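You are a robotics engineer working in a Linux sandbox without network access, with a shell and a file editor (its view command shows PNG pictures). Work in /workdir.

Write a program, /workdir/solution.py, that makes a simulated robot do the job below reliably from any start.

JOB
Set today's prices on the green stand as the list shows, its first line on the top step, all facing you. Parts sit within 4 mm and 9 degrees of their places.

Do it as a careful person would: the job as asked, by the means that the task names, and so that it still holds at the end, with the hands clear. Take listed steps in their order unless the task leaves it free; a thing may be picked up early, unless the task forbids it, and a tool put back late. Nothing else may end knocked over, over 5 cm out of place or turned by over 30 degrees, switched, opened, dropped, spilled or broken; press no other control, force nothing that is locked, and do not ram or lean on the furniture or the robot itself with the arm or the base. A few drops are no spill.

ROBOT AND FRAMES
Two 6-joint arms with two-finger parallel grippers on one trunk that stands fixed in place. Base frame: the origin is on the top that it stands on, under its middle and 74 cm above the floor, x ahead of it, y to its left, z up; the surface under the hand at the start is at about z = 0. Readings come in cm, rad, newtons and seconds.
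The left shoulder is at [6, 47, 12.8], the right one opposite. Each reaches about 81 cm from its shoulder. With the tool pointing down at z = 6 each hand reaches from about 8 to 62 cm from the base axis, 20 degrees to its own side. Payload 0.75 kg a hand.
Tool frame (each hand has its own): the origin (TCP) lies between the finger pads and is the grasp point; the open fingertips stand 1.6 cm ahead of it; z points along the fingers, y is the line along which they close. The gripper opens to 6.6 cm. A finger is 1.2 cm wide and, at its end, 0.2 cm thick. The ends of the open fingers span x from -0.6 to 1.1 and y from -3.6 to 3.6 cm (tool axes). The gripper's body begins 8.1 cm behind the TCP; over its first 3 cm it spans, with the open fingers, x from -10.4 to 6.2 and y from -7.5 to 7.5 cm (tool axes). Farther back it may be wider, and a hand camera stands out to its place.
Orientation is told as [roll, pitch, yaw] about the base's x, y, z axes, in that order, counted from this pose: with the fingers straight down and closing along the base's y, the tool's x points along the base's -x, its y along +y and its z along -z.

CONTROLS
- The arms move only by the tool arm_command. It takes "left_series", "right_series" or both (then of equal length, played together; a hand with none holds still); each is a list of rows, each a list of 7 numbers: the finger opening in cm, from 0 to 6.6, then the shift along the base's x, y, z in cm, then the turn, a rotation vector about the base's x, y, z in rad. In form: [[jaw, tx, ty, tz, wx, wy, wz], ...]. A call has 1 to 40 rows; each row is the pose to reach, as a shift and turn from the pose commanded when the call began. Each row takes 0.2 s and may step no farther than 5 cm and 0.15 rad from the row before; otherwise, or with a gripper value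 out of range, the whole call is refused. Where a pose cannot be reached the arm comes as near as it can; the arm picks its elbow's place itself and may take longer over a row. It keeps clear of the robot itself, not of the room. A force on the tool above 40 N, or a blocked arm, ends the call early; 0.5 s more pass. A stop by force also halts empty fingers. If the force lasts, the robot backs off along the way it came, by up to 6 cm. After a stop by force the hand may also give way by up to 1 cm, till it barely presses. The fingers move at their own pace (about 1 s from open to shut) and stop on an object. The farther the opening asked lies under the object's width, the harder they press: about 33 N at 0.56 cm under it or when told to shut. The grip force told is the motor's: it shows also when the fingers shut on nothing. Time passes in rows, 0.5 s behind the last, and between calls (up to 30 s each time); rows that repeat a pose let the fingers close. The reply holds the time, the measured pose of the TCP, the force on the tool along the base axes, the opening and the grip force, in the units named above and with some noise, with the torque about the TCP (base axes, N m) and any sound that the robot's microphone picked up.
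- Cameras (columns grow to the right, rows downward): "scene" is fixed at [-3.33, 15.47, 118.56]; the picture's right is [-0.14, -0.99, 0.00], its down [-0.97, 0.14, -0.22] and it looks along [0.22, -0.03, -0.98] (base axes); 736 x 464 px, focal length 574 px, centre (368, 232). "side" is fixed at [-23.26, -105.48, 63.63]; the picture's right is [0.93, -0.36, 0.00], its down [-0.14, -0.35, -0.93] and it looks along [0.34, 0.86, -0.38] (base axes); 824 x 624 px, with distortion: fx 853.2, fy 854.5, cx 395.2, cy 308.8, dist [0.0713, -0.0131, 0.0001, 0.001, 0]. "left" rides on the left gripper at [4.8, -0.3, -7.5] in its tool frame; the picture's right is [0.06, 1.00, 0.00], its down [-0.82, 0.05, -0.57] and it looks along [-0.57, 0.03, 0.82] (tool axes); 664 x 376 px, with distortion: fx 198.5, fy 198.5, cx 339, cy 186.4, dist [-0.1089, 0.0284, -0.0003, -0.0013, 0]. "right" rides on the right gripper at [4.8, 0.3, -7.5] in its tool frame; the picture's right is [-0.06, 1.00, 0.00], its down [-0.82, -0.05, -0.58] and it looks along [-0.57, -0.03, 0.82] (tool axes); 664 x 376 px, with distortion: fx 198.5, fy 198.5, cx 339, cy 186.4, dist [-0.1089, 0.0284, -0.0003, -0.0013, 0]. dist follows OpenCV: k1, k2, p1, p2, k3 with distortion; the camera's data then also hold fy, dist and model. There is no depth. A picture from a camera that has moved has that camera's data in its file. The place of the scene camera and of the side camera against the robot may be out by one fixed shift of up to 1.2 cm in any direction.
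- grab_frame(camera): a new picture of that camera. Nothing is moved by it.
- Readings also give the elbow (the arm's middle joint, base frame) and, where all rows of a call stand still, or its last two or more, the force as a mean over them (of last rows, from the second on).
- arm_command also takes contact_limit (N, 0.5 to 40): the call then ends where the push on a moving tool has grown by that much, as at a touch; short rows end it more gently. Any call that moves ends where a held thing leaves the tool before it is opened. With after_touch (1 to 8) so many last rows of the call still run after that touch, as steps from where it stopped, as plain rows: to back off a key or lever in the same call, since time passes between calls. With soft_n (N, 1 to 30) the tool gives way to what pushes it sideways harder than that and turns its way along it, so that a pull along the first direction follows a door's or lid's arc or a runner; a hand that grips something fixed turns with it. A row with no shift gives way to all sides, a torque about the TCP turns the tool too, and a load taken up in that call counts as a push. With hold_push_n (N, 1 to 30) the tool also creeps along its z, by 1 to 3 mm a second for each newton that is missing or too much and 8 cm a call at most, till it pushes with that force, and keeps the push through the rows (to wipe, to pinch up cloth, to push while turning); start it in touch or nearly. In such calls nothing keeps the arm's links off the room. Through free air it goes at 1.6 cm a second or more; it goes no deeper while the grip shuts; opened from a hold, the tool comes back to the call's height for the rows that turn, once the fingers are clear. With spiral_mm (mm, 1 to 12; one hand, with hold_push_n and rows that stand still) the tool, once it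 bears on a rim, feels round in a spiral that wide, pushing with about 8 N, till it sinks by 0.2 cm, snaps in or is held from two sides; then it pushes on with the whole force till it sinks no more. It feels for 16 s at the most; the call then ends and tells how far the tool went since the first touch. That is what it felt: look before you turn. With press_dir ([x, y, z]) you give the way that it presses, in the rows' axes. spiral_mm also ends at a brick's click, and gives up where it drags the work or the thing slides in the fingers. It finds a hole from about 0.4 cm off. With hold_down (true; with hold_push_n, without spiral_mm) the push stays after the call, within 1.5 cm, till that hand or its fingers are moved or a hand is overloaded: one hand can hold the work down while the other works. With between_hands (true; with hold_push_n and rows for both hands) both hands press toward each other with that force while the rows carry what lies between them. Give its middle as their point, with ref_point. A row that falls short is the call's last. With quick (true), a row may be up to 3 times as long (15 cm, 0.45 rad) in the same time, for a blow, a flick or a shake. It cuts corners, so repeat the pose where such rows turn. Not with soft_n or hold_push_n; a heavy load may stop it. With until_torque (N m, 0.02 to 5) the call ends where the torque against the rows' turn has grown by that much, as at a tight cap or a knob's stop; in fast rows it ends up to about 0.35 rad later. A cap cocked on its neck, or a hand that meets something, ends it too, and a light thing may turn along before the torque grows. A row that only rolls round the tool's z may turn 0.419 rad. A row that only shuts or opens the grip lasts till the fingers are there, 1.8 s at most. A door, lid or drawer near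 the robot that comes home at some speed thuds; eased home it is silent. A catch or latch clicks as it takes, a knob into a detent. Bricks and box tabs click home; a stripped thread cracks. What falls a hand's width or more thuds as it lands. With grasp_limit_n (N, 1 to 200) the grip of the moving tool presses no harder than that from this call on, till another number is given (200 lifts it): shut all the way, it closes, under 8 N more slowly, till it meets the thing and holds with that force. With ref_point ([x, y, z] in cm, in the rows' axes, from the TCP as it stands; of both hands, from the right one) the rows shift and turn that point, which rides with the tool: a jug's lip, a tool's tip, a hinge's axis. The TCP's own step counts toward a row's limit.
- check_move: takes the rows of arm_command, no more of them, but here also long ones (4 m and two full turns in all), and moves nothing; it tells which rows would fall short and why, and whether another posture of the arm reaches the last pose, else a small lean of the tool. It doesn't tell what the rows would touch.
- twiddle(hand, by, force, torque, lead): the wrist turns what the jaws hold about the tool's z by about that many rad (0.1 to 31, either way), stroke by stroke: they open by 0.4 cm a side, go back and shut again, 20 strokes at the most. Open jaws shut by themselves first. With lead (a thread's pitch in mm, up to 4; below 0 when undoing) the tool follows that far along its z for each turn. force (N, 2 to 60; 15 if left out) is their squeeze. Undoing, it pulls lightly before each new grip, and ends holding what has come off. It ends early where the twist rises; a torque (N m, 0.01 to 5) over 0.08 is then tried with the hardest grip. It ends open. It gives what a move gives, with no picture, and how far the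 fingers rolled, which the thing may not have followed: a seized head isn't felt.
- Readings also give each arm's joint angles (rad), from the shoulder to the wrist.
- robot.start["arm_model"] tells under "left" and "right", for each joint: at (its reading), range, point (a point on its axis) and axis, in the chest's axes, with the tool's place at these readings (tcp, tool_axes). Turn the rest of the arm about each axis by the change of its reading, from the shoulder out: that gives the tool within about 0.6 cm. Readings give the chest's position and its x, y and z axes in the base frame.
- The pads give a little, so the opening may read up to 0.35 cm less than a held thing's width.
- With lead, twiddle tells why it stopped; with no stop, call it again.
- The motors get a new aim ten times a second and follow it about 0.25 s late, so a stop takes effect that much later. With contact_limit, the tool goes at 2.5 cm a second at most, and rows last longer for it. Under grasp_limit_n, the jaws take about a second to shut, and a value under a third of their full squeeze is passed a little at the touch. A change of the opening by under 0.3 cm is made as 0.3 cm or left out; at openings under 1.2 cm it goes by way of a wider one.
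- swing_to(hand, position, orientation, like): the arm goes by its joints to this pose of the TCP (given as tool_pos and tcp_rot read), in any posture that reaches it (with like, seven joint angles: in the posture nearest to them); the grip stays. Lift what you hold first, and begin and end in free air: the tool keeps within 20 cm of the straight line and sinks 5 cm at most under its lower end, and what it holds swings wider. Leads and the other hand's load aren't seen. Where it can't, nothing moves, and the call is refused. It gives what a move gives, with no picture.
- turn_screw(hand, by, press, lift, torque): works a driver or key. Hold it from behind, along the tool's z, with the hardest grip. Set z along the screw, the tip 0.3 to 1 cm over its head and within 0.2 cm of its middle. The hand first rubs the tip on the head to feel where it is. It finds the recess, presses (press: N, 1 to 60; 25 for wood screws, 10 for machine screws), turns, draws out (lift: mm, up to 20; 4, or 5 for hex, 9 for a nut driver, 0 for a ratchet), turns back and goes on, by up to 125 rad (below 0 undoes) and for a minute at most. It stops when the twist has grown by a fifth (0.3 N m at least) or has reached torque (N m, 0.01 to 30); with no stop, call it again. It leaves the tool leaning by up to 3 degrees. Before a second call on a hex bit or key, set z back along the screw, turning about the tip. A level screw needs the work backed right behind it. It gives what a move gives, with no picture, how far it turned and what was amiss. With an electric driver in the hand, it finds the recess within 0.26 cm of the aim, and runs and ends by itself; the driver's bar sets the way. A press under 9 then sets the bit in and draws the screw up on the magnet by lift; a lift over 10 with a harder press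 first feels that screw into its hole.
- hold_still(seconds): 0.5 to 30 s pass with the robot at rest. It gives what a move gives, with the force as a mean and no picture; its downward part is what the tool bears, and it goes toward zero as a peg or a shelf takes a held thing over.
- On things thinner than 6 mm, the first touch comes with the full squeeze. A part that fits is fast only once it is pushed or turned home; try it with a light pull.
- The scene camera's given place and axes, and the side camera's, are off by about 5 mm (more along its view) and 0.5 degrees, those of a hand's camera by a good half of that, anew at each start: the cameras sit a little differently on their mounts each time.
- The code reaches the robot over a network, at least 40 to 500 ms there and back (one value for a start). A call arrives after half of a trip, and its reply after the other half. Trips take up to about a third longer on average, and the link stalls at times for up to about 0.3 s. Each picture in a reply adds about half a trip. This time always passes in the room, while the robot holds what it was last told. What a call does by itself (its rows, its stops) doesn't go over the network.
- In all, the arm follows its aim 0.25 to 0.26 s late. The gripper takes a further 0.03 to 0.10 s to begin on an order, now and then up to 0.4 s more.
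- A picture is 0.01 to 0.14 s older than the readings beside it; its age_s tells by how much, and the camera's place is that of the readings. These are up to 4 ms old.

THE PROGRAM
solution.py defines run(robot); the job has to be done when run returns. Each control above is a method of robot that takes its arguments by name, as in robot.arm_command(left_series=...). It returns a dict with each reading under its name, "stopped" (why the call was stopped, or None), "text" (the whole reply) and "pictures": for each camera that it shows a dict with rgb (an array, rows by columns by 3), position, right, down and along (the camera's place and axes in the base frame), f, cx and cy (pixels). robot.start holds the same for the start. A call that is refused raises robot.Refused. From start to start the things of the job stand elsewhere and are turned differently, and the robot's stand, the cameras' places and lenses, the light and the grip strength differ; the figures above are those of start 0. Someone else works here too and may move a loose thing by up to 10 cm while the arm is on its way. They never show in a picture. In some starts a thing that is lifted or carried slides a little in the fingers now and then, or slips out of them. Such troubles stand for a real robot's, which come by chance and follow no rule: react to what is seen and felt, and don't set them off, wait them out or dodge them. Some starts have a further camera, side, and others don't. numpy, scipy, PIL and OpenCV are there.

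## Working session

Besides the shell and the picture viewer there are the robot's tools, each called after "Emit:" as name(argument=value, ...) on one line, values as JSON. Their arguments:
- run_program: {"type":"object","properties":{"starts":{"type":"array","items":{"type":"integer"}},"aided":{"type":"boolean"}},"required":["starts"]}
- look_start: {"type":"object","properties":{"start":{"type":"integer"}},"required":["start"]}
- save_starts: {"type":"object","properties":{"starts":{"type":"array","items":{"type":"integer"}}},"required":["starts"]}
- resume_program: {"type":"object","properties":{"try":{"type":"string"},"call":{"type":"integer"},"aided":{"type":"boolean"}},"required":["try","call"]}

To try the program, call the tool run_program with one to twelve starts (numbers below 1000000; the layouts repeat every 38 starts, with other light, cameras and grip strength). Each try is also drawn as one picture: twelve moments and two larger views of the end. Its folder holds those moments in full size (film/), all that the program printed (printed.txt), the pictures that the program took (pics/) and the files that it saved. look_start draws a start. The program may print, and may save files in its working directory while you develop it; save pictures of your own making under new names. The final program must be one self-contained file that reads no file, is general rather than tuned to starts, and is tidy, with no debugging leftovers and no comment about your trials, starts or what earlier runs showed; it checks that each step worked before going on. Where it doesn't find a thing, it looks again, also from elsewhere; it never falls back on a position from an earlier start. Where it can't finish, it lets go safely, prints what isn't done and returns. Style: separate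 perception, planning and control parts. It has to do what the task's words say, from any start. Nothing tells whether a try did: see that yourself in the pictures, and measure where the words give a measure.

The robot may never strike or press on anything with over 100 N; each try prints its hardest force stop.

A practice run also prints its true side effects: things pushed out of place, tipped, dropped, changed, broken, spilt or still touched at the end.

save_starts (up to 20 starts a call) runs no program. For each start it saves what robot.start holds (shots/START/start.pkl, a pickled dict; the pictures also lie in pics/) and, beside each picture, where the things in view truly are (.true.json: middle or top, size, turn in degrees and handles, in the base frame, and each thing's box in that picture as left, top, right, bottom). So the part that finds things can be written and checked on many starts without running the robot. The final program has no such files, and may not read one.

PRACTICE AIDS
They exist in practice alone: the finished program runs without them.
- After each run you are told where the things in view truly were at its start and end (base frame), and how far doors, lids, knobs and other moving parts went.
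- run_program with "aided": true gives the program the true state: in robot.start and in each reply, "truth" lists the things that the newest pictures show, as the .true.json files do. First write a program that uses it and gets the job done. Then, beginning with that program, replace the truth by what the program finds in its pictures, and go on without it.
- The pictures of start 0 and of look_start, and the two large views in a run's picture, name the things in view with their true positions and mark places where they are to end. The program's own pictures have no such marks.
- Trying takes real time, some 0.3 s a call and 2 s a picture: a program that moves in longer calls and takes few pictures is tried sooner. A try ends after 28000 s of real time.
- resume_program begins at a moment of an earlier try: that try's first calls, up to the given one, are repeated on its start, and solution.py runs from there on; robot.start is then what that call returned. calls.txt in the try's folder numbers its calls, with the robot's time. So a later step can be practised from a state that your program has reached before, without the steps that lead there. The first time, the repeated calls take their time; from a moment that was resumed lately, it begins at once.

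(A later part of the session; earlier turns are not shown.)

```bash
cd /workdir && ls && wc -l src/*.py && cat src/a_geom.py src/b_parts.py src/c_fit.py
```

```text
dev0.py
devlib.py
explib.py
lg.py
mkdev.sh
mont.py
pics
refit.py
runs
shots
solution.py
src
start0
t1.py
t10.py
t11.py
t12.py
t2.py
t3.py
t4.py
t5.py
t6.py
t7.py
t8.py
t9.py
v
   52 src/a_geom.py
   97 src/b_parts.py
  234 src/c_fit.py
   84 src/d_find.py
   10 src/e_read.py
   56 src/f_plan.py
  169 src/g_arm.py
  134 src/h_hand.py
   41 src/i_job.py
   23 src/z_dev.py
  900 total
import itertools

import cv2
import numpy as np
from scipy.optimize import linear_sum_assignment
from scipy.spatial.transform import Rotation


# =============================================================================
# Geometry (cm, rad; a pose is a 4 x 4 matrix)
# =============================================================================

def turn(vector):
    return Rotation.from_rotvec(vector).as_matrix()


def turn_vector(matrix):
    return Rotation.from_matrix(matrix).as_rotvec()


def pose(position=(0, 0, 0), axes=None):
    result = np.eye(4)
    result[:3, 3] = position
    if axes is not None:
        result[:3, :3] = axes
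    return result


def inverse(frame):
    return pose(-frame[:3, :3].T @ frame[:3, 3], frame[:3, :3].T)


def transform(frame, points):
    return np.asarray(points, float) @ frame[:3, :3].T + frame[:3, 3]


def difference(goal, now):
    """Shift and turn, in the parent's axes, that lead from one pose to the other."""
    return np.r_[goal[:3, 3] - now[:3, 3], turn_vector(goal[:3, :3] @ now[:3, :3].T)]


def displaced(frame, step):
    return pose(frame[:3, 3] + step[:3], turn(step[3:]) @ frame[:3, :3])


def raised(frame, height):
    return pose([0, 0, height]) @ frame


def unit(vectors):
    return vectors / (np.linalg.norm(vectors, axis=-1, keepdims=True) + 1e-12)


# =============================================================================
# The parts: sizes and rough colours of the pieces, the stand and the racks
#
# A fixture's frame has x from its front to its back and z up. A piece's frame sits in the middle
# of its foot, with y along its width and z up; its face looks along -x.
# =============================================================================

TABLE = np.array([170.0, 155.0, 120.0])
GREEN = ((25, 80, 42), (20, 64, 34))
WOOD = ((125, 88, 48), (100, 68, 38))
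CREAM = (200, 190, 140)
WHITE = (215, 208, 200)

TILE_WIDTH, CARD_WIDTH, PIECE_HEIGHT, PIECE_THICKNESS = 4.0, 8.0, 6.0, 0.5
SLOT_GAP, SLOT_END_PLAY = 0.86, 0.2
STEPS = 4


class Piece:
    """A number tile or a produce card."""

    def __init__(self, width, colour=WHITE, scores=None):
        self.width = width
        self.colour = np.array(colour, float)
        self.scores = scores
        self.low = np.array([-PIECE_THICKNESS / 2, -width / 2, 0])
        self.high = np.array([PIECE_THICKNESS / 2, width / 2, PIECE_HEIGHT])

    def box(self, foot=(0, 0, 0), trust=1.0):
        return self.low + foot, self.high + foot, self.colour, 0.68 * self.colour, trust

    def corners(self):
        return np.array(list(itertools.product(*zip(self.low, self.high))))


class Slot:
    """A pocket that holds one piece upright."""

    def __init__(self, fixture, row, column, mouth, width, depth):
        self.fixture, self.row, self.column = fixture, row, column
        self.mouth, self.width, self.depth = np.array(mouth, float), width, depth
        self.floor = self.mouth - [0, 0, depth]
        self.piece = None
        self.trust = 1.0

    def seat(self):
        """The pose, in the base frame, of a piece that sits here."""
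        return self.fixture.pose @ pose(self.floor)

    def opening(self):
        half = np.array([SLOT_GAP / 2, self.width / 2 + SLOT_END_PLAY, 0.005])
        shade = 0.22 * np.array(self.fixture.colour)
        return self.mouth - half, self.mouth + half, shade, shade, 0.5


class Fixture:
    """The stand or a rack."""

    def __init__(self, name, colour):
        self.name, self.colour = name, colour
        self.steps, self.marks, self.slots = [], [], []
        self.pose = None

    def model(self):
        contents = [slot.opening() if slot.piece is None else slot.piece.box(slot.floor, slot.trust)
                    for slot in self.slots]
        return Model(self.steps + self.marks + contents)


def make_stand():
    """Four steps, each with a card slot and three tile slots behind cream strips."""
    stand = Fixture("green stand", GREEN[0])
    columns = ((8.5, CARD_WIDTH), (0.5, TILE_WIDTH), (-5.1, TILE_WIDTH), (-10.3, TILE_WIDTH))
    for row in range(STEPS):
        front, top = 5.24 * row - 9.44, 2.1 + 2.11 * row
        stand.steps.append(([front, -13.98, 0], [min(front + 5.24, 9.44), 13.98, top], *GREEN, 1))
        for column, (y, width) in enumerate(columns):
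            half = width / 2 + 0.085
            stand.marks.append(([front + 0.38, y - half, top], [front + 0.92, y + half, top + 0.03], CREAM, CREAM, 1))
            stand.slots.append(Slot(stand, row, column, [front + 1.58, y, top], width, 1.2))
    return stand


def make_rack(side):
    """Wooden steps, each with two tile slots and, at the outer end, a card slot."""
    rack = Fixture(side + " rack", WOOD[0])
    rows, outward = (3, 1) if side == "left" else (4, -1)
    columns = ((-7, TILE_WIDTH), (-2, TILE_WIDTH), (5, CARD_WIDTH))
    for row in range(rows):
        x, top = 5.2 * (row - (rows - 1) / 2), 1.4 + 1.2 * row
        front, back = x - (2.7 if row else 1.6), x + (2.5 if row < rows - 1 else 1.6)
        rack.steps.append(([front, -10, 0], [back, 10, top], *WOOD, 1))
        for column, (y, width) in enumerate(columns):
            rack.slots.append(Slot(rack, row, column, [x, outward * y, top], width, 1.1))
    return rack


# =============================================================================
# Perception: cameras, and fitting a model's edges to a picture
# =============================================================================

def tint(colours):
    """Colours on a scale where a change of hue counts more than one of brightness."""
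    logs = np.log(np.asarray(colours, np.float32) + 15)
    return logs - 0.65 / 3 * (logs[..., :1] + logs[..., 1:2] + logs[..., 2:])


class View:
    """A picture with its lens and the camera pose that the robot reports."""

    def __init__(self, picture):
        self.rgb = np.asarray(picture["rgb"], np.float32)
        self.height, self.width = self.rgb.shape[:2]
        self.focal = np.array([picture["f"], picture.get("fy", picture["f"])], float)
        self.centre = np.array([picture["cx"], picture["cy"]], float)
        self.dist = np.array(picture.get("dist", np.zeros(5)), float)
        axes = np.column_stack([picture["right"], picture["down"], picture["along"]])
        self.pose = pose(picture["position"], turn(turn_vector(axes)))
        self.hidden = np.zeros((self.height, self.width), np.uint8)

    def project(self, points):
        """Pixels of points given in the camera's frame."""
        depth = np.maximum(points[..., 2], 0.3)
        x, y = points[..., 0] / depth, points[..., 1] / depth
        k1, k2, p1, p2, k3 = self.dist
        r2 = np.minimum(x * x + y * y, 4.0)
        gain = 1 + r2 * (k1 + r2 * (k2 + r2 * k3))
        u = x * gain + 2 * p1 * x * y + p2 * (r2 + 2 * x * x)
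        v = y * gain + 2 * p2 * x * y + p1 * (r2 + 2 * y * y)
        return np.stack([u, v], -1) * self.focal + self.centre

    def rays(self, pixels):
        """Directions (z = 1) through pixels, in the camera's frame."""
        pixels = np.asarray(pixels, float)
        rays = np.ones(pixels.shape[:-1] + (3,))
        rays[..., :2] = (pixels - self.centre) / self.focal
        for _ in range(8):
            rays[..., :2] += 0.9 * (pixels - self.project(rays)) / self.focal
        return rays

    def shows(self, pixels, margin=3):
        u, v = pixels[..., 0], pixels[..., 1]
        inside = (u > margin) & (u < self.width - 1 - margin) & (v > margin) & (v < self.height - 1 - margin)
        columns = np.clip(u, 0, self.width - 1).astype(int)
        rows = np.clip(v, 0, self.height - 1).astype(int)
        return inside & (self.hidden[rows, columns] == 0)

    def colours(self, pixels, image=None):
        """Colours at a two-dimensional array of pixels."""
        grid = np.clip(pixels, -1e4, 1e4).astype(np.float32)
        return cv2.remap(self.rgb if image is None else image, grid, None, cv2.INTER_LINEAR,
                         borderMode=cv2.BORDER_REPLICATE)

    def hide(self, points, margin):
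        """Leave out what lies behind the convex body with these corners (camera frame)."""
        share = np.linspace(0, 1, 5)[:, None, None, None]
        dense = (points[None, :, None] * share + points[None, None, :] * (1 - share)).reshape(-1, 3)
        hull = cv2.convexHull(np.clip(self.project(dense), -3000, 3000).astype(np.int32))
        cv2.fillConvexPoly(self.hidden, hull, 1)
        cv2.polylines(self.hidden, [hull], True, 1, 2 * margin + 1)


class Model:
    """Coloured boxes in one frame: (low corner, high corner, top colour, side colour, trust)."""

    def __init__(self, boxes, spacing=0.4):
        self.low, self.high, self.top, self.side, self.trust = (
            np.array(column, float) for column in zip(*boxes))
        shares, tangents, owners = [], [], []
        for index, size in enumerate(self.high - self.low):
            if self.trust[index] == 0:
                continue
            flat = size[2] < 0.1
            for axis, a, b in itertools.product(range(3), (0, 1), (0, 1)):
                if flat and (axis == 2 or b == 0):
                    continue
                count = max(2, int(round(size[axis] / spacing)))
                margin = min(0.18 / size[axis], 0.4)
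                share = np.tile(np.insert([float(a), float(b)], axis, 0.0), (count, 1))
                share[:, axis] = np.linspace(margin, 1 - margin, count)
                shares.append(share)
                tangents.append(np.tile(np.eye(3)[axis], (count, 1)))
                owners.append(np.full(count, index))
        self.shares, self.tangents, self.owners = map(np.concatenate, (shares, tangents, owners))
        self.points = self.low[self.owners] + self.shares * (self.high - self.low)[self.owners]

    def cast(self, origin, directions):
        """Distance to the first box on each ray (inf for none), its colour and its index."""
        scales = 1 / np.where(np.abs(directions) < 1e-9, 1e-9, directions).astype(np.float32)
        entry, leave = -np.inf, np.inf
        for scale, low, high in zip(scales.T, np.float32(self.low - origin).T, np.float32(self.high - origin).T):
            a, b = np.outer(scale, low), np.outer(scale, high)
            crossing = np.minimum(a, b)
            entry, leave = np.maximum(entry, crossing), np.minimum(leave, np.maximum(a, b))
        entry[(entry > leave) | (entry < 0)] = np.inf
        ray, box = np.arange(len(directions)), entry.argmin(1)
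        on_top = crossing[ray, box] == entry[ray, box]
        return entry[ray, box], np.where(on_top[:, None], self.top[box], self.side[box]), box

    def edges(self, view, placed, backdrop=None):
        """Indices of the edge points in sight, and the step of colour expected across each."""
        points = transform(placed, self.points)
        chosen = np.flatnonzero((points[:, 2] > 1) & view.shows(view.project(points)))
        eye = inverse(placed)[:3, 3]
        sight = self.points[chosen] - eye
        chosen = chosen[self.cast(eye, unit(sight))[0] > np.linalg.norm(sight, axis=1) - 0.06]
        pixels, normals = self.outline(view, placed, chosen)
        sides = []
        for offset in (-1.0, 1.0):
            rays = view.rays(pixels + offset * normals)
            distance, colour, _ = self.cast(eye, rays @ placed[:3, :3])
            behind = TABLE if backdrop is None else backdrop(pixels + 2.5 * offset * normals)
            sides.append(np.where(np.isinf(distance)[:, None], behind, colour))
        step = tint(sides[1]) - tint(sides[0])
        clear = np.linalg.norm(step, axis=1) > 0.24
        return chosen[clear], step[clear]

    def outline(self, view, placed, chosen):
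        """Pixels of edge points and the edges' normals in the picture."""
        points = transform(placed, self.points[chosen])
        pixels = view.project(points)
        along = unit(view.project(points + 0.02 * self.tangents[chosen] @ placed[:3, :3].T) - pixels)
        return pixels, along[:, ::-1] * [-1, 1]


class Fit:
    """A model's pose in the camera's frame, with how well the picture bears it out."""

    def __init__(self, placed, chosen=(), matched=(), covariance=None):
        self.placed = placed
        self.chosen, self.matched = np.asarray(chosen, int), np.asarray(matched, bool)
        self.count = int(self.matched.sum())
        self.share = self.count / max(len(self.chosen), 1)
        self.covariance = np.eye(6) if covariance is None else covariance


def find_edges(view, pixels, normals, steps, reach):
    """Offsets along each normal of the three best steps of the expected colour, with their weights."""
    offsets = np.arange(-reach - 1.5, reach + 1.6, 0.5)
    line = pixels[:, None] + offsets[None, :, None] * normals[:, None]
    along = (normals[:, ::-1] * [-1, 1])[:, None]
    profile = sum(view.colours(line + side * along) for side in (-0.8, 0.0, 0.8)) / 3
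    slope = np.linalg.norm(profile[:, 4:] + profile[:, 3:-1] - profile[:, 1:-3] - profile[:, :-4], axis=2)
    tints = tint(profile)
    change = tints[:, 6:] - tints[:, :-6]
    strength = np.einsum("nsc,nc->ns", change, unit(steps))
    before, here, after = slope[:, :-2], slope[:, 1:-1], slope[:, 2:]
    peak = (here > before) & (here >= after) & (here > 10)
    strength = np.where(peak & (strength > np.maximum(0.55 * np.linalg.norm(change, axis=2), 0.06)), strength, 0)
    exact = offsets[3:-3] + 0.25 * (after - before) / np.maximum(2 * here - before - after, 1e-3)
    best = np.argsort(-strength, axis=1)[:, :3]
    strength = np.take_along_axis(strength, best, 1)
    weight = np.minimum(strength / 0.25, 1) * strength / (strength[:, :1] + 1e-6)
    return np.where(weight > 0, np.take_along_axis(exact, best, 1), 0), weight


def swing_candidates(view, model, placed, span, keep):
    """The turns of the camera, up to span pixels, that lay most model edges on picture edges."""
    chosen, steps = model.edges(view, placed)
    if len(chosen) < 10:
        return [placed]
    stride = max(1, len(chosen) // 250)
    chosen, steps = chosen[::stride], unit(steps[::stride])
    smooth = tint(cv2.GaussianBlur(view.rgb, (0, 0), 1.3))
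    grid = np.arange(-span, span + 1, 2.0)
    shifts = np.stack(np.meshgrid(grid, grid), -1).reshape(-1, 2)
    middle = unit(transform(placed, model.points[chosen]).mean(0))
    found = []
    for roll in np.arange(-2, 3) * min(0.035, span / 500):
        rolled = pose(axes=turn(roll * middle)) @ placed
        pixels, normals = model.outline(view, rolled, chosen)
        spots = pixels[:, None] + shifts
        change = (view.colours(spots + 1.5 * normals[:, None], smooth)
                  - view.colours(spots - 1.5 * normals[:, None], smooth))
        score = np.clip(np.einsum("nsc,nc->ns", change, steps), -0.05, 0.25).mean(0)
        table = score.reshape(len(grid), -1).astype(np.float32)
        for index in np.flatnonzero(table >= cv2.dilate(table, np.ones((5, 5)))):
            found.append((score[index], shifts[index], rolled))
    found.sort(key=lambda item: -item[0])
    taken, poses = [], []
    for _, shift, rolled in found:
        if len(poses) < keep and all(np.linalg.norm(shift - other) > 5 for other in taken):
            taken.append(shift)
            aim = unit(view.rays(view.project(middle) + shift))
            poses.append(pose(axes=turn(np.cross(middle, aim))) @ rolled)
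    return poses


def refine(view, model, placed, prior, pivot, spread, reaches=(7, 4, 2.5), backdrop=None):
    """Move a model's pose till its edges lie on the picture's.

    The pose may leave the prior by about spread: three shifts of the model point pivot and
    three turns, in the model's axes.
    """
    stiffness = np.diag(1 / np.asarray(spread, float) ** 2)
    about = pose(pivot)
    for reach in reaches:
        chosen, steps = model.edges(view, placed, backdrop)
        if len(chosen) < 6:
            return Fit(placed)
        pixels, normals = model.outline(view, placed, chosen)
        offsets, weights = find_edges(view, pixels, normals, steps, reach)
        weights = weights * model.trust[model.owners[chosen], None]
        arms, index = model.points[chosen] - pivot, np.arange(len(chosen))
        for width in np.geomspace(0.7 * reach, max(0.2 * reach, 0.6), 5):
            points = transform(placed, model.points[chosen])
            now = view.project(points)
            gaps = offsets - np.sum((now - pixels) * normals, 1)[:, None]
            pulls = weights / (1 + (gaps / width) ** 2) ** 2
            best = pulls.argmax(1)
            gap, pull = gaps[index, best], pulls[index, best]
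            slopes = np.stack([np.sum((view.project(points + 0.01 * axis) - now) * normals, 1) / 0.01
                               for axis in placed[:3, :3].T], 1)
            jacobian = np.hstack([slopes, np.cross(arms, slopes)])
            weighted = jacobian.T * pull / max(width, 0.8) ** 2
            away = difference(inverse(prior @ about) @ placed @ about, np.eye(4))
            covariance = np.linalg.inv(weighted @ jacobian + stiffness)
            step = covariance @ (weighted @ gap - stiffness @ away)
            placed = placed @ about @ pose(step[:3], turn(step[3:])) @ inverse(about)
    fit = Fit(placed, chosen, (np.abs(gap) < 0.9) & (pull > 0), covariance)
    fit.obs = (pixels + offsets[index, best][:, None] * normals, normals, pull, gap)  # DEV
    return fit


def fit_model(view, model, prior, pivot, spread, span):
    """The best fit of a model that lies up to span pixels from where it is expected."""
    starts = [prior] + swing_candidates(view, model, prior, span, keep=3)
    fits = [refine(view, model, start, prior, pivot, spread) for start in starts]
    return max(fits, key=lambda fit: fit.count * fit.share)
```

```bash
cd /workdir && cat src/d_find.py src/e_read.py src/f_plan.py
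```

```text
# =============================================================================
# Perception: the fingers and the fixtures
# =============================================================================

FINGER_OUTLINE = (((1.313, 1.243, -1.0), (0.776, 0.18, 1.6), 14),
                  ((0.776, -0.015, 1.6), (-0.19, -0.015, 1.6), 6),
                  ((-0.19, -0.015, 1.6), (-1.825, 0.424, -3.0), 14))
FINGER_HULLS = (((0.78, 0, 1.6), (-0.2, 0, 1.6), (0.78, 0.2, 1.6), (1.8, 2.2, -3.2), (1.6, 0.35, -3.2),
                 (-1.8, 0.42, -3), (-2, 0.5, -7), (1.5, 0.5, -7), (-1.5, 2.6, -7)),
                ((2.6, 1.2, -3.6), (2.6, 2.9, -3.6), (2.6, 2.9, -5), (2, 5, -7), (2, 0.6, -7), (0, 4, -4)))


def finger_points(points, opening, sign):
    return (np.array(points, float) + [0, opening / 2, 0]) * [1, sign, 1]


class FingerOutline(Model):
    """The dark fingertips as the hand's own camera sees them, in the tool frame."""

    def __init__(self, opening):
        points, tangents = [], []
        for sign, (first, last, count) in itertools.product((-1, 1), FINGER_OUTLINE):
            first, last = finger_points([first, last], opening, sign)
            points.extend(first + np.linspace(0.12, 0.88, count)[:, None] * (last - first))
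            tangents.extend([sign * unit(last - first)] * count)
        self.points, self.tangents = np.array(points), np.array(tangents)
        self.owners, self.trust = np.zeros(len(points), int), np.ones(1)

    def edges(self, view, placed, backdrop=None):
        return np.arange(len(self.points)), np.ones((len(self.points), 3))


def chroma(colours):
    """Two numbers for a colour that do not change with its brightness."""
    logs = np.log(np.asarray(colours, np.float32) + 8)
    return np.stack([logs[..., 0] - logs[..., 1], logs[..., 2] - logs[..., 1]], -1)


def find_fixture(view, fixture):
    """Search the table for a fixture by its colour, then by its edges: (pose, share of edges found)."""
    seen_from = inverse(view.pose)
    xs, ys = np.arange(8.0, 48.0), np.arange(-52.0, 53.0)
    places = np.stack(np.meshgrid(xs, ys, [0.0], indexing="ij"), -1).reshape(-1, 3)
    table = view.project(transform(seen_from, places))
    table = table[view.shows(table)]
    if len(table) < 100:
        return None, 0.0
    cast = np.median(chroma(view.colours(table[None])[0]), 0) - chroma(TABLE)
    wanted = chroma(fixture.colour)
    tolerance = 0.6 * np.linalg.norm(wanted - chroma(TABLE))
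    distance = np.linalg.norm(chroma(cv2.GaussianBlur(view.rgb, (0, 0), 1)) - cast - wanted, axis=2)
    likeness = np.exp(-(distance / tolerance) ** 4).astype(np.float32)

    inner = np.array([(x, y, high[2]) for low, high, *_ in fixture.steps
                      for x in np.linspace(low[0] + 0.7, high[0] - 0.7, 3)
                      for y in np.linspace(low[1] + 0.7, high[1] - 0.7, 7)])
    half = inner.max(0) + [2.2, 2.2, 0]
    rim = np.array([(a * half[0], b * half[1], (a + 1) / 2 * half[2])
                    for a in np.linspace(-1, 1, 7) for b in np.linspace(-1, 1, 7) if max(abs(a), abs(b)) == 1])
    candidates = []
    for yaw in np.radians(np.arange(-30, 31, 6)):
        axes = turn([0, 0, yaw])
        pixels = view.project(transform(seen_from, places[:, None] + np.vstack([inner, rim]) @ axes.T))
        values = view.colours(pixels, likeness) * view.shows(pixels)
        score = values[:, :len(inner)].mean(1) - 0.7 * values[:, len(inner):].mean(1)
        grid = score.reshape(len(xs), len(ys))
        for index in np.flatnonzero((grid >= cv2.dilate(grid, np.ones((5, 5)))) & (grid > 0.12)):
            candidates.append((score[index], pose(places[index], axes)))
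    candidates.sort(key=lambda item: -item[0])

    model, best, tried = fixture.model(), None, []
    for _, guess in candidates:
        if len(tried) < 8 and all(np.linalg.norm(guess[:3, 3] - other) > 2.5 for other in tried):
            tried.append(guess[:3, 3])
            fit = fit_model(view, model, seen_from @ guess, np.zeros(3), [3, 3, 0.7, 0.02, 0.02, 0.15], 16)
            if best is None or fit.count * fit.share > best.count * best.share:
                best = fit
    if best is None or best.count < 80:
        return None, 0.0
    found, eye = view.pose @ best.placed, view.pose[:3, 3]
    on_table = eye + (found[:3, 3] - eye) * eye[2] / (eye[2] - found[2, 3])
    return pose(on_table, turn([0, 0, turn_vector(found[:3, :3])[2]])), best.share


def find_held_piece(view, piece, expected, scenery, scenery_placed):
    def backdrop(pixels):
        distance, colour, _ = scenery.cast(inverse(scenery_placed)[:3, 3], view.rays(pixels) @ scenery_placed[:3, :3])
        return np.where(np.isinf(distance)[:, None], TABLE, colour)
    model = Model([piece.box()], 0.2)
    fit = refine(view, model, expected, expected, np.array([0, 0, 4.0]), [0.1, 0.15, 0.15, 0.05, 0.03, 0.02], (5, 3, 2), backdrop)
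    dev("held", model=model, fit=fit, jump=difference(inverse(expected) @ fit.placed, np.eye(4)))  # DEV
    return fit


# =============================================================================
# Planning
# =============================================================================

DOWN = np.diag([-1.0, 1.0, -1.0])
OUTWARD = {"left": 1, "right": -1}
WIDE_OPEN, AJAR = 6.6, 2.4
GRIP_DEPTH = 0.7
COMFORTABLE_STRETCH = 56.5
CLEARANCE = 2.5


def working_axes(side, lean=0.0):
    """Fingers down and closing along x, the camera on the arm's own side, leaning away from it."""
    outward = OUTWARD[side]
    return turn([-outward * lean, 0, 0]) @ turn([0, 0, -outward * np.pi / 2]) @ DOWN


def rest_pose(side):
    return pose([25, 52 * OUTWARD[side], 27], working_axes(side))


def grasp_pose(side, piece, lean):
    """The tool in the piece's frame: the fingertips pinch its faces, a card's nearer to the camera."""
    axes = working_axes(side, lean)
    pinch = np.array([0, OUTWARD[side] * 0.3 * (piece.width - TILE_WIDTH), PIECE_HEIGHT - 1.9 + 0.5 * lean])
    return pose(pinch - axes @ [0.3, 0, 1.2], axes)


def skyline(fixtures, first, last, margin):
    """Height of the highest thing near the straight way between two points."""
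    way = np.linspace(first[:3], last[:3], 40)
    top = 0.0
    for fixture in fixtures:
        model = fixture.model()
        local = transform(inverse(fixture.pose), way)[:, None, :2]
        near = np.all((local > model.low[:, :2] - margin) & (local < model.high[:, :2] + margin), axis=2).any(0)
        top = max([top, *model.high[near, 2]])
    return top


def carrying_height(fixtures, piece, first, last):
    """How high a piece's foot has to be carried between two points."""
    return skyline(fixtures, first, last, np.array([2.5, piece.width / 2 + 2.5])) + CLEARANCE


def choose_lean(chain, side, piece, target, height):
    """The least lean of the hand with which the arm holds the piece over its target."""
    over = target.seat()
    over[2, 3] = height
    for lean in np.radians(np.arange(0, 46, 3)):
        if chain.stretch(over @ grasp_pose(side, piece, lean)) < COMFORTABLE_STRETCH:
            break
    return lean
```

```bash
cd /workdir && cat src/g_arm.py src/h_hand.py src/i_job.py src/z_dev.py
```

```text
# =============================================================================
# Control: one arm, moved by its own readings
# =============================================================================

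class Trouble(Exception):
    """A step did not work."""


class Chain:
    """The arm's kinematics."""

    TURNING = [0, 1, 3, 4, 5, 6]

    def __init__(self, start, side):
        model = start["arm_model"][side]
        chest = np.array(start["chest position"], float)
        self.rest = np.array(model["at"])[self.TURNING]
        self.points = np.array(model["point"])[self.TURNING] + chest
        self.axes = unit(np.array(model["axis"])[self.TURNING])
        self.tool = pose(model["tcp"] + chest, turn(turn_vector(np.array(model["tool_axes"]).T)))
        self.shoulder = self.points[1]
        self.wrist = transform(inverse(self.tool), self.points[4])

    def forward(self, joints):
        """The tool's pose, and how it shifts and turns with each joint."""
        frame, points, axes = np.eye(4), [], []
        for point, axis, angle in zip(self.points, self.axes, joints - self.rest):
            points.append(transform(frame, point))
            axes.append(frame[:3, :3] @ axis)
            rotation = turn(axis * angle)
            frame = frame @ pose(point - rotation @ point, rotation)
        tool = frame @ self.tool
        return tool, np.hstack([np.cross(axes, tool[:3, 3] - points), axes]).T

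    def solve(self, goal, joints):
        for _ in range(6):
            tool, jacobian = self.forward(joints)
            step = np.linalg.solve(jacobian.T @ jacobian + 1e-3 * np.eye(6), jacobian.T @ difference(goal, tool))
            joints = joints + step / max(1, np.abs(step).max() / 0.4)
        return joints

    def stretch(self, tool):
        """Distance from the shoulder to the wrist with the tool at this pose."""
        return np.linalg.norm(transform(tool, self.wrist) - self.shoulder)


class Friction:
    """Tracks how far each joint's command must lead before the joint follows.

    lead is the command's place within the joint's dead band and play is half that band's width;
    a small Kalman filter per joint corrects both whenever a joint is seen to slide or to stick.
    """

    def __init__(self):
        self.play = np.array([4.0, 15.0, 7.0, 8.0, 5.0, 4.0]) * 1e-3
        self.lead = np.zeros(6)
        self.cover = np.zeros((6, 2, 2))
        self.travelled(np.zeros((1, 6)))

    def travelled(self, steps):
        """A long move was made, by these joint steps."""
        for step in steps:
            self.lead = np.clip(self.lead + step, -self.play, self.play)
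        self.cover[:, 0, 1] = self.cover[:, 1, 0] = 0
        self.cover[:, 0, 0] = (0.35 * self.play) ** 2
        self.cover[:, 1, 1] = np.minimum(self.cover[:, 1, 1] + (0.15 * self.play) ** 2, (0.25 * self.play) ** 2)

    def slack(self, wanted):
        """What to add to the command before each joint starts to turn the wanted way."""
        way = np.sign(wanted)
        doubt = np.sqrt(np.maximum(self.cover[:, 0, 0] + self.cover[:, 1, 1] - 2 * way * self.cover[:, 0, 1], 0))
        return way * np.maximum(self.play - way * self.lead - 0.5 * doubt, 0)

    def nudged(self, ordered, wanted, moved):
        self.lead += ordered - moved
        for joint, way in enumerate(np.sign(wanted)):
            surplus = way * self.lead[joint] - self.play[joint]
            slid = way * moved[joint] > 5e-4
            if way == 0 or not (slid or surplus > 0):
                continue
            row = np.array([way, -1.0])
            cover = self.cover[joint] + np.diag([5e-4, 3e-4]) ** 2
            gain = cover @ row / (row @ cover @ row + 7e-4 ** 2)
            self.lead[joint] -= gain[0] * surplus
            self.play[joint] = np.clip(self.play[joint] - gain[1] * surplus, 1e-3, 0.04)
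            self.cover[joint] = cover - np.outer(gain, row @ cover)


class Arm:
    """Turns poses and small corrections into rows for the robot."""

    def __init__(self, robot, side):
        self.robot, self.side = robot, side
        self.chain = Chain(robot.start, side)
        self.friction = Friction()
        self.note(robot.start)
        self.jaw = min(self.opening, WIDE_OPEN)

    def note(self, reply):
        angles = reply[self.side + "_tcp_rot"]
        self.reading = pose(reply[self.side + "_tool_pos"], Rotation.from_euler("xyz", angles).as_matrix() @ DOWN)
        self.joints = np.array(reply[self.side + "_joint angles"])[Chain.TURNING]
        self.opening = reply[self.side + "_gripper_width"]
        self.force = np.array(reply[self.side + "_wrist_force"])
        self.stopped = reply["stopped"]

    def commanded(self):
        return self.chain.forward(self.joints + self.friction.lead)[0]

    def play(self, origin, poses, **options):
        rows = [[float(self.jaw)] + difference(goal, origin).tolist() for goal in poses]
        self.note(self.robot.arm_command(**{self.side + "_series": rows}, **options))

    def travel(self, waypoints, pace=3.0):
        """Go through the waypoints in straight lines that start and end gently. False if stopped."""
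        here = origin = self.commanded()
        poses = []
        for goal in waypoints:
            step = difference(goal, here)
            count = int(np.ceil(1.5 * max(np.linalg.norm(step[:3]) / pace, np.linalg.norm(step[3:]) / 0.14, 1)))
            shares = np.arange(1, count + 1) / count
            poses += [displaced(here, step * share * share * (3 - 2 * share)) for share in shares]
            here = goal
        poses.append(here)
        for first in range(0, len(poses), 40):
            part = poses[first:first + 40]
            joints = [self.joints + self.friction.lead]
            for goal in part:
                joints.append(self.chain.solve(goal, joints[-1]))
            self.play(origin, part)
            self.friction.travelled(np.diff(joints, axis=0))
            if self.stopped:
                return False
            origin = part[-1]
        return True

    def nudge(self, step, point, tolerance, pace=0.6, free=True):
        """Shift and turn a point of the tool by a little, taking up each joint's slack first.

        Joints that would have to reverse are spared where the tolerance allows. Without free, the
        tool may meet something, so nothing is learnt from a joint that does not follow.
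        """
        tool, jacobian = self.chain.forward(self.joints)
        jacobian[:3] += np.cross(jacobian[3:].T, tool[:3, :3] @ point).T
        scaled, aim = jacobian / tolerance[:, None], step / tolerance
        options = []
        for used in itertools.product((1.0, 0.0), repeat=6):
            columns = scaled * used
            wanted = np.linalg.solve(columns.T @ columns + 4 * np.eye(6), columns.T @ aim)
            scatter = (4e-4 * np.array(used) + 0.08 * np.abs(self.friction.slack(wanted))) * scaled
            options.append((np.sum((scaled @ wanted - aim) ** 2) + np.sum(scatter ** 2), wanted))
        wanted = min(options[:-1], key=lambda option: option[0])[1]
        slack = self.friction.slack(wanted)
        count = int(np.ceil(max(np.linalg.norm(step[:3]) / pace, np.abs(wanted).max() / 0.05)))
        shares = np.minimum(np.arange(count + 3) / count, 1)
        before, command = self.joints, self.joints + self.friction.lead
        self.play(self.commanded(), [self.chain.forward(command + slack + share * wanted)[0] for share in shares])
        if free and np.abs(wanted).max() > 0.06:
            self.friction.travelled([slack + wanted])
        else:
            self.friction.nudged(slack + wanted, wanted * free, self.joints - before)
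        dev("nudge", side=self.side, wanted=wanted, slack=slack, moved=self.joints - before, play=self.friction.play.copy(), q=before, free=free)  # DEV

    def grip(self, jaw, rows=3):
        self.jaw = jaw
        here = np.eye(4)
        self.play(here, [here] * rows)


# =============================================================================
# Control: one hand, steered by its camera
# =============================================================================

GRASP_TOLERANCE = np.array([0.15, 0.3, 0.25, 0.035, 0.025, 0.025])
HOVER_GAP = 0.45


class Hand:
    """An arm with its camera. Its poses are true ones: the readings, corrected by what was seen."""

    def __init__(self, robot, side):
        self.robot, self.side = robot, side
        self.arm = Arm(robot, side)
        self.stated_mount = self.mount = None
        self.errors = []
        self.piece = self.hold = None

    def picture(self):
        return View(self.robot.grab_frame(camera=self.side)["pictures"][self.side])

    def calibrate(self):
        """Find where the camera sits against the fingertips."""
        for shift in ([0, 0, 0], [-3, 4, 0], [0, 8, 3]):
            if any(shift):
                self.arm.travel([pose(np.multiply(shift, [1, OUTWARD[self.side], 1])) @ rest_pose(self.side)])
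            view = self.picture()
            self.stated_mount = inverse(self.arm.reading) @ view.pose
            fit = fit_model(view, FingerOutline(self.arm.opening), inverse(self.stated_mount), np.zeros(3),
                            [0.4, 0.4, 0.4, 0.005, 0.005, 0.005], 20)
            dev("calib", side=self.side, share=fit.share, off=difference(self.stated_mount @ fit.placed, np.eye(4)))  # DEV
            if fit.share > 0.7:
                self.mount = inverse(fit.placed)
                return
        raise Trouble(f"the {self.side} camera does not show its fingers clearly")

    def error_near(self, tool):
        """The reading's error as last seen near this pose, and how near that was."""
        if not self.errors:
            return np.zeros(6), np.inf
        apart = [np.linalg.norm(difference(tool, seen) * [1, 1, 1, 20, 20, 20]) for seen, _ in self.errors]
        best = np.argmin(apart + 0.02 * np.arange(len(apart), 0, -1))
        return self.errors[best][1], apart[best]

    def tool(self):
        return displaced(self.arm.reading, self.error_near(self.arm.reading)[0])

    def travel(self, waypoints, pace=3.0):
        if not self.arm.travel([displaced(goal, -self.error_near(goal)[0]) for goal in waypoints], pace):
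            raise Trouble(f"the {self.side} arm was stopped: {self.arm.stopped}")

    def hide_fingers(self, view):
        view.hidden[:] = 0
        for sign, hull in itertools.product((-1, 1), FINGER_HULLS):
            opening = max(self.arm.opening, PIECE_THICKNESS)
            view.hide(transform(inverse(self.mount), finger_points(hull, opening, sign)), 2)

    def look(self, fixture):
        """Take a picture and find the tool's pose against a fixture, and a held piece's in the tool."""
        model = fixture.model()
        for wide in (False, True):
            view = self.picture()
            self.hide_fingers(view)
            if self.piece:
                view.hide(transform(inverse(self.mount) @ self.hold, self.piece.corners()), 3)
            reading = view.pose @ inverse(self.stated_mount)
            error, apart = self.error_near(reading)
            expected = displaced(reading, error)
            span = 56 if wide or apart > 25 else 24 if apart > 4 else 8
            fit = fit_model(view, model, inverse(expected @ self.mount) @ fixture.pose,
                            transform(inverse(fixture.pose), expected[:3, 3]),
                            np.array([1, 1, 1, 0.06, 0.06, 0.06]) * span / 24, span)
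            tool = fixture.pose @ inverse(self.mount @ fit.placed)
            dev("look", side=self.side, name=fixture.name, model=model, fit=fit, tool=tool, jump=difference(tool, expected), error=difference(tool, reading), mount=self.mount, opening=self.arm.opening, span=span)  # DEV
            if fit.count >= 60 and fit.share >= 0.45:
                break
        else:
            raise Trouble(f"the {self.side} camera does not find the {fixture.name}")
        self.errors.append((reading, difference(tool, reading)))
        view.pose = tool @ self.mount
        if self.piece:
            self.hide_fingers(view)
            held = find_held_piece(view, self.piece, inverse(self.mount) @ self.hold, model, fit.placed)
            self.hold = self.mount @ held.placed
        return tool, view

    def steer(self, fixture, goal, tolerance, tries):
        """Bring the tool, or the foot of the piece that it holds, to a pose. Gives the error left."""
        for attempt in range(tries + 1):
            tool, _ = self.look(fixture)
            point = self.hold if self.piece else np.eye(4)
            error = difference(goal, tool @ point)
            dev("steer", error=error, tolerance=tolerance, at=tool @ point, held=bool(self.piece))  # DEV
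            if attempt == tries or np.all(np.abs(error) < tolerance * (1 + 0.1 * attempt)):
                return error
            self.arm.nudge(error, point[:3, 3], tolerance)

    def pick(self, slot, lean, fixtures):
        piece = slot.piece
        grasp = slot.seat() @ grasp_pose(self.side, piece, lean)
        self.arm.jaw = AJAR
        here = self.tool()
        height = skyline(fixtures, here[:3, 3], grasp[:3, 3], 6.0) + 2 + CLEARANCE
        self.travel([raised(here, max(height - here[2, 3], 0)), raised(grasp, height - grasp[2, 3])], 4.5)
        self.steer(slot.fixture, raised(grasp, 3.4), 2 * GRASP_TOLERANCE, 3)
        self.steer(slot.fixture, grasp, GRASP_TOLERANCE, 4)
        self.arm.grip(0.0, 4)
        tool, _ = self.look(slot.fixture)
        dev("gripped", opening=self.arm.opening)  # DEV
        self.piece, self.hold, slot.piece = piece, inverse(tool) @ slot.seat(), None
        self.arm.nudge(np.array([0, 0, 2.2, 0, 0, 0]), self.hold[:3, 3], GRASP_TOLERANCE)
        self.steer(slot.fixture, raised(slot.seat(), 2.2), GRASP_TOLERANCE, 0)

    def place(self, slot, fixtures):
        piece, seat = self.piece, slot.seat()
        here = self.tool() @ self.hold
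        height = carrying_height(fixtures, piece, here[:3, 3], seat[:3, 3])
        self.travel([raised(foot, height - foot[2, 3]) @ inverse(self.hold) for foot in (here, seat)])
        tolerance = np.array([0.06, 0.08, 0.2, 0.025, 0.025, 0.25 / piece.width * 0.4])
        self.steer(slot.fixture, raised(seat, height - seat[2, 3]), np.array([0.6, 0.5, 2, 0.06, 0.06, 0.06]), 2)
        self.steer(slot.fixture, raised(seat, slot.depth + 1.6), 4 * tolerance, 2)
        self.steer(slot.fixture, raised(seat, slot.depth + HOVER_GAP), tolerance, 8)
        for depth in (0.4, slot.depth, slot.depth + 0.3):
            error = self.steer(slot.fixture, raised(seat, slot.depth - depth), tolerance, 0)
            self.arm.nudge(error * [0, 0, 1, 0, 0, 0], self.hold[:3, 3], tolerance, pace=0.3, free=False)
            dev("force", force=self.arm.force)  # DEV
        self.steer(slot.fixture, seat, tolerance, 0)
        self.arm.grip(AJAR)
        self.piece, slot.piece, slot.trust = None, piece, 0.0
        self.look(slot.fixture)
        self.arm.nudge(np.array([0, 0, 4.0, 0, 0, 0]), np.zeros(3), GRASP_TOLERANCE, pace=1.0)
        self.look(slot.fixture)


def run(robot):
    hands = {side: Hand(robot, side) for side in OUTWARD}
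    for side, hand in hands.items():
        hand.arm.travel([raised(hand.arm.reading, 3), rest_pose(side)], 4.5)
        hand.calibrate()
    stand, racks = make_stand(), {side: make_rack(side) for side in OUTWARD}
    fixtures = [stand, *racks.values()]
    COL={'left':[None,(230,100,25),(200,30,25)],'right':[None,(70,160,35),(80,30,110),(220,170,20)]}
    for side, rack in racks.items():
        for slot in rack.slots:
            slot.piece = Piece(4) if slot.width == 4 else COL[side][slot.row] and Piece(8, COL[side][slot.row])
    view = View(robot.grab_frame(camera="scene")["pictures"]["scene"])
    for fixture in fixtures:
        fixture.pose, share = find_fixture(view, fixture)
    hand = hands["left"]
    hand.arm.travel([pose([22, 40, 38], turn([0, -0.82, 0]) @ DOWN)], 4.5); hand.picture()
    hand.arm.travel([rest_pose("left")], 4.5)
    for side, hand in hands.items():
        for x, z in ((5, 22), (-7, 17), (-7.5, 13), (-1, 15)):
            hand.travel([racks[side].slots[0].seat() @ pose([x, -1.5 * OUTWARD[side], z], working_axes(side))], 4.5)
            hand.look(racks[side])
        hand.travel([raised(hand.tool(), 5), rest_pose(side)], 4.5)
    L, R = "left", "right"
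    moves = [(R,1,2,0,0),(L,2,1,0,2),(L,0,0,0,1),(R,0,1,0,3),(L,1,0,1,3),(R,2,1,1,1),(R,3,1,1,2),(L,1,2,1,0),
             (R,2,2,2,0),(R,1,0,2,1),(L,0,1,2,2),(R,3,0,2,3),(R,0,0,3,2),(R,2,0,3,3),(L,1,1,3,1),(L,2,2,3,0)]
    last = None
    for side, r, c, row, col in moves:
        hand, source, target = hands[side], racks[side].slots[3 * r + c], stand.slots[4 * row + col]
        if last not in (None, hand):
            last.travel([raised(last.tool(), 4), rest_pose(last.side)], 4.5)
        last = hand
        piece, source.piece = source.piece, None
        height = carrying_height(fixtures, piece, source.seat()[:3, 3], target.seat()[:3, 3])
        source.piece = piece
        lean = choose_lean(hand.arm.chain, side, piece, target, height)
        dev("move", side=side, src=(r, c), dst=(row, col), lean=np.degrees(lean), height=height, seat=target.seat(), stand=stand.pose)
        hand.pick(source, lean, fixtures)
        hand.place(target, fixtures)
    last.travel([raised(last.tool(), 4), rest_pose(last.side)], 4.5)
    robot.grab_frame(camera="scene")

import pickle as _pk, traceback as _tb, time as _tm
_LOG = []
def dev(kind, **data):
    for k, v in list(data.items()):
        if isinstance(v, Model): data[k] = {a: getattr(v, a) for a in ("low", "high", "top", "side", "trust") if hasattr(v, a)}
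        elif isinstance(v, (Fit, Piece)): data[k] = {a: b for a, b in vars(v).items() if a != "obs"}
    _LOG.append((kind, data))
class _Proxy:
    def __init__(s, r): s.r = r; s.start = r.start; s.Refused = r.Refused
    def __getattr__(s, name):
        def call(**k):
            r = getattr(s.r, name)(**k)
            c = dict(r); c["pictures"] = {n: {a: b for a, b in p.items() if a != "rgb"} for n, p in r.get("pictures", {}).items()}
            _LOG.append((name, dict(args=k, reply=c))); return r
        return call
_run = run
def run(robot):
    t = _tm.process_time()
    _LOG.append(("start", dict(reply={k: v for k, v in robot.start.items() if k != "pictures"})))
    try: _run(_Proxy(robot))
    except Exception: print(_tb.format_exc()[-900:])
    _pk.dump(_LOG, open("log.pkl", "wb")); print("cpu", round(_tm.process_time() - t))
```

```bash
cd /workdir && cat devlib.py lg.py refit.py mont.py mkdev.sh; ls runs runs/006_start0
```

```text
import glob,pickle,json,time,sys,os
for _f in sorted(glob.glob('/workdir/src/[a-y]_*.py')): exec(compile(open(_f).read(),_f,'exec'))
from mont import mont
np.set_printoptions(precision=2,suppress=True,linewidth=170)
def draw(view,model,fit,s=2,im=None,g=.7):
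    if im is None: im=cv2.resize((255*(view.rgb[...,::-1]/255)**g).astype(np.uint8),None,fx=s,fy=s,interpolation=cv2.INTER_CUBIC)
    if len(fit.chosen):
      px,_=model.outline(view,fit.placed,fit.chosen)
      for q,m in zip(px,fit.matched): cv2.circle(im,tuple(np.round((q+.5)*s-.5).astype(int)),1,(255,255,0) if m else (0,0,255),-1)
    return im
def shot(i):
    s=pickle.load(open(f'/workdir/shots/{i}/start.pkl','rb'))
    return s,[t for t in json.load(open(f'/workdir/shots/{i}/pics/000_scene.true.json'))['things'] if t['name']=='tomato card'][0]['centre'][1]-38.5
SHOTS=sorted(int(x) for x in os.listdir('/workdir/shots'))
def dev(*a,**k): pass
"""usage: lg.py RUN [from to kinds]  -> prints log;  lg.py RUN pic i j k -> v/a.png overlays for log entries"""
from devlib import *
def load(run):
    d=glob.glob(f'/workdir/runs/*{run}')[0];L=pickle.load(open(d+'/log.pkl','rb'))
    files=[f for f in sorted(glob.glob(d+'/pics/*.png'),key=lambda f:int(os.path.basename(f).split('_')[0])) if not os.path.basename(f).startswith('000')]
    n=0;cur=None
    for k,e in L:
        if k=='grab_frame':
            cur=dict(e['reply']['pictures'][e['args']['camera']]);cur['file']=files[n] if n<len(files) else None;n+=1
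        e['pic']=cur
    return L
def getview(e):
    p=dict(e['pic']);p['rgb']=cv2.imread(p['file'])[...,::-1];return View(p)
def getmodel(e,sp=.4):
    m=e['model'];return Model(list(zip(m['low'],m['high'],m['top'],m['side'],m['trust'])),sp)
def getfit(e): f=e['fit'];return Fit(f['placed'],f['chosen'],f['matched'],f['covariance'])
def f6(v): return '[%5.2f %5.2f %5.2f |%5.1f %5.1f %5.1f]'%(*v[:3],*np.degrees(v[3:]))
def mi(v): return ' '.join('%d'%round(x*1000) for x in v)
def line(k,e):
    if k=='look': return f"{e['side'][0]} {e['name'][:7]} n{e['fit']['count']} {e['fit']['share']:.2f} jump{f6(e['jump'])} sp{e['span']}"
    if k=='held': return f"n{e['fit']['count']} {e['fit']['share']:.2f} jump{f6(e['jump'])}"
    if k=='steer': return f6(e['error'])
    if k=='nudge': return f"w {mi(e['wanted'])} | m {mi(e['moved'])} | s {mi(e['slack'])} | p {mi(e['play'])}"
    if k=='arm_command': return e['reply']['stopped'] or ([l for l in e['reply']['text'].split('\n') if 'sound' in l or 'heard' in l] or None)
    if k in('grab_frame','start'): return None
    return ' '.join(f'{a}={np.round(b,2) if isinstance(b,(float,np.ndarray)) else b}' for a,b in e.items() if a!='pic' and np.ndim(b)<2 and not isinstance(b,dict))
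if __name__=='__main__':
    L=load(sys.argv[1]);a=sys.argv[2:]
    if a and a[0] in('pic','zoom','raw'):
        ims=[]
        for i in map(int,a[1:]):
            k,e=L[i];v=getview(e);s=2 if a[0]=='pic' else 4
            im=draw(v,getmodel(e,.2 if k=='held' else .4),getfit(e),s) if 'fit' in e and a[0]!='raw' else draw(v,None,Fit(None),s)
            ims.append(im[:480,340:1000] if s==2 else im[0:1080,1140:1560])
        cv2.imwrite('/workdir/v/a.png',mont(ims,min(3,len(ims)),660,480) if s==2 else mont(ims,len(ims),280,720))
    else:
        for i,(k,e) in list(enumerate(L))[int(a[0]) if a else 0:int(a[1]) if len(a)>1 else None]:
            if len(a)>2 and k not in a[2:]: continue
            t=line(k,e)
            if t: print(i,k,t)
from lg import *
L=load(sys.argv[1])
for i,(k,e) in enumerate(L):
    if k=='look':
        v=getview(e);M=getmodel(e);P=e['fit']['placed']
        for sign, hull in itertools.product((-1, 1), FINGER_HULLS): v.hide(transform(inverse(e['mount']), finger_points(hull, max(.5,e['opening']), sign)), 2)
        f=fit_model(v,M,P,inverse(e['mount']@P)[:3,3],[1,1,1,.06,.06,.06],24)
        print(i,e['fit']['count'],round(e['fit']['share'],2),f.count,round(f.share,2),f6(difference(inverse(e['mount']@f.placed),inverse(e['mount']@P))),f6(np.sqrt(np.diag(f.covariance))))
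import cv2,numpy as np,sys
def mont(ims,cols,w,h):
    rows=(len(ims)+cols-1)//cols
    M=np.zeros((rows*h,cols*w,3),np.uint8)
    for i,im in enumerate(ims):
        s=min(w/im.shape[1],h/im.shape[0])
        r=cv2.resize(im,(int(im.shape[1]*s),int(im.shape[0]*s)),interpolation=cv2.INTER_AREA if s<1 else cv2.INTER_CUBIC)
        if r.ndim==2: r=np.dstack([r]*3)
        M[(i//cols)*h:(i//cols)*h+r.shape[0],(i%cols)*w:(i%cols)*w+r.shape[1]]=r
    return M
if __name__=='__main__':
    out,cols,w,h=sys.argv[1],*map(int,sys.argv[2:5])
    cv2.imwrite(out,mont([cv2.imread(f) for f in sys.argv[5:]],cols,w,h))
cat src/[a-z]_*.py > solution.py
runs:
003_start0
004_start1
004_start31
005_start0
006_start0

runs/006_start0:
calls.txt
film
film.png
log.pkl
pics
printed.txt
solution.py
```

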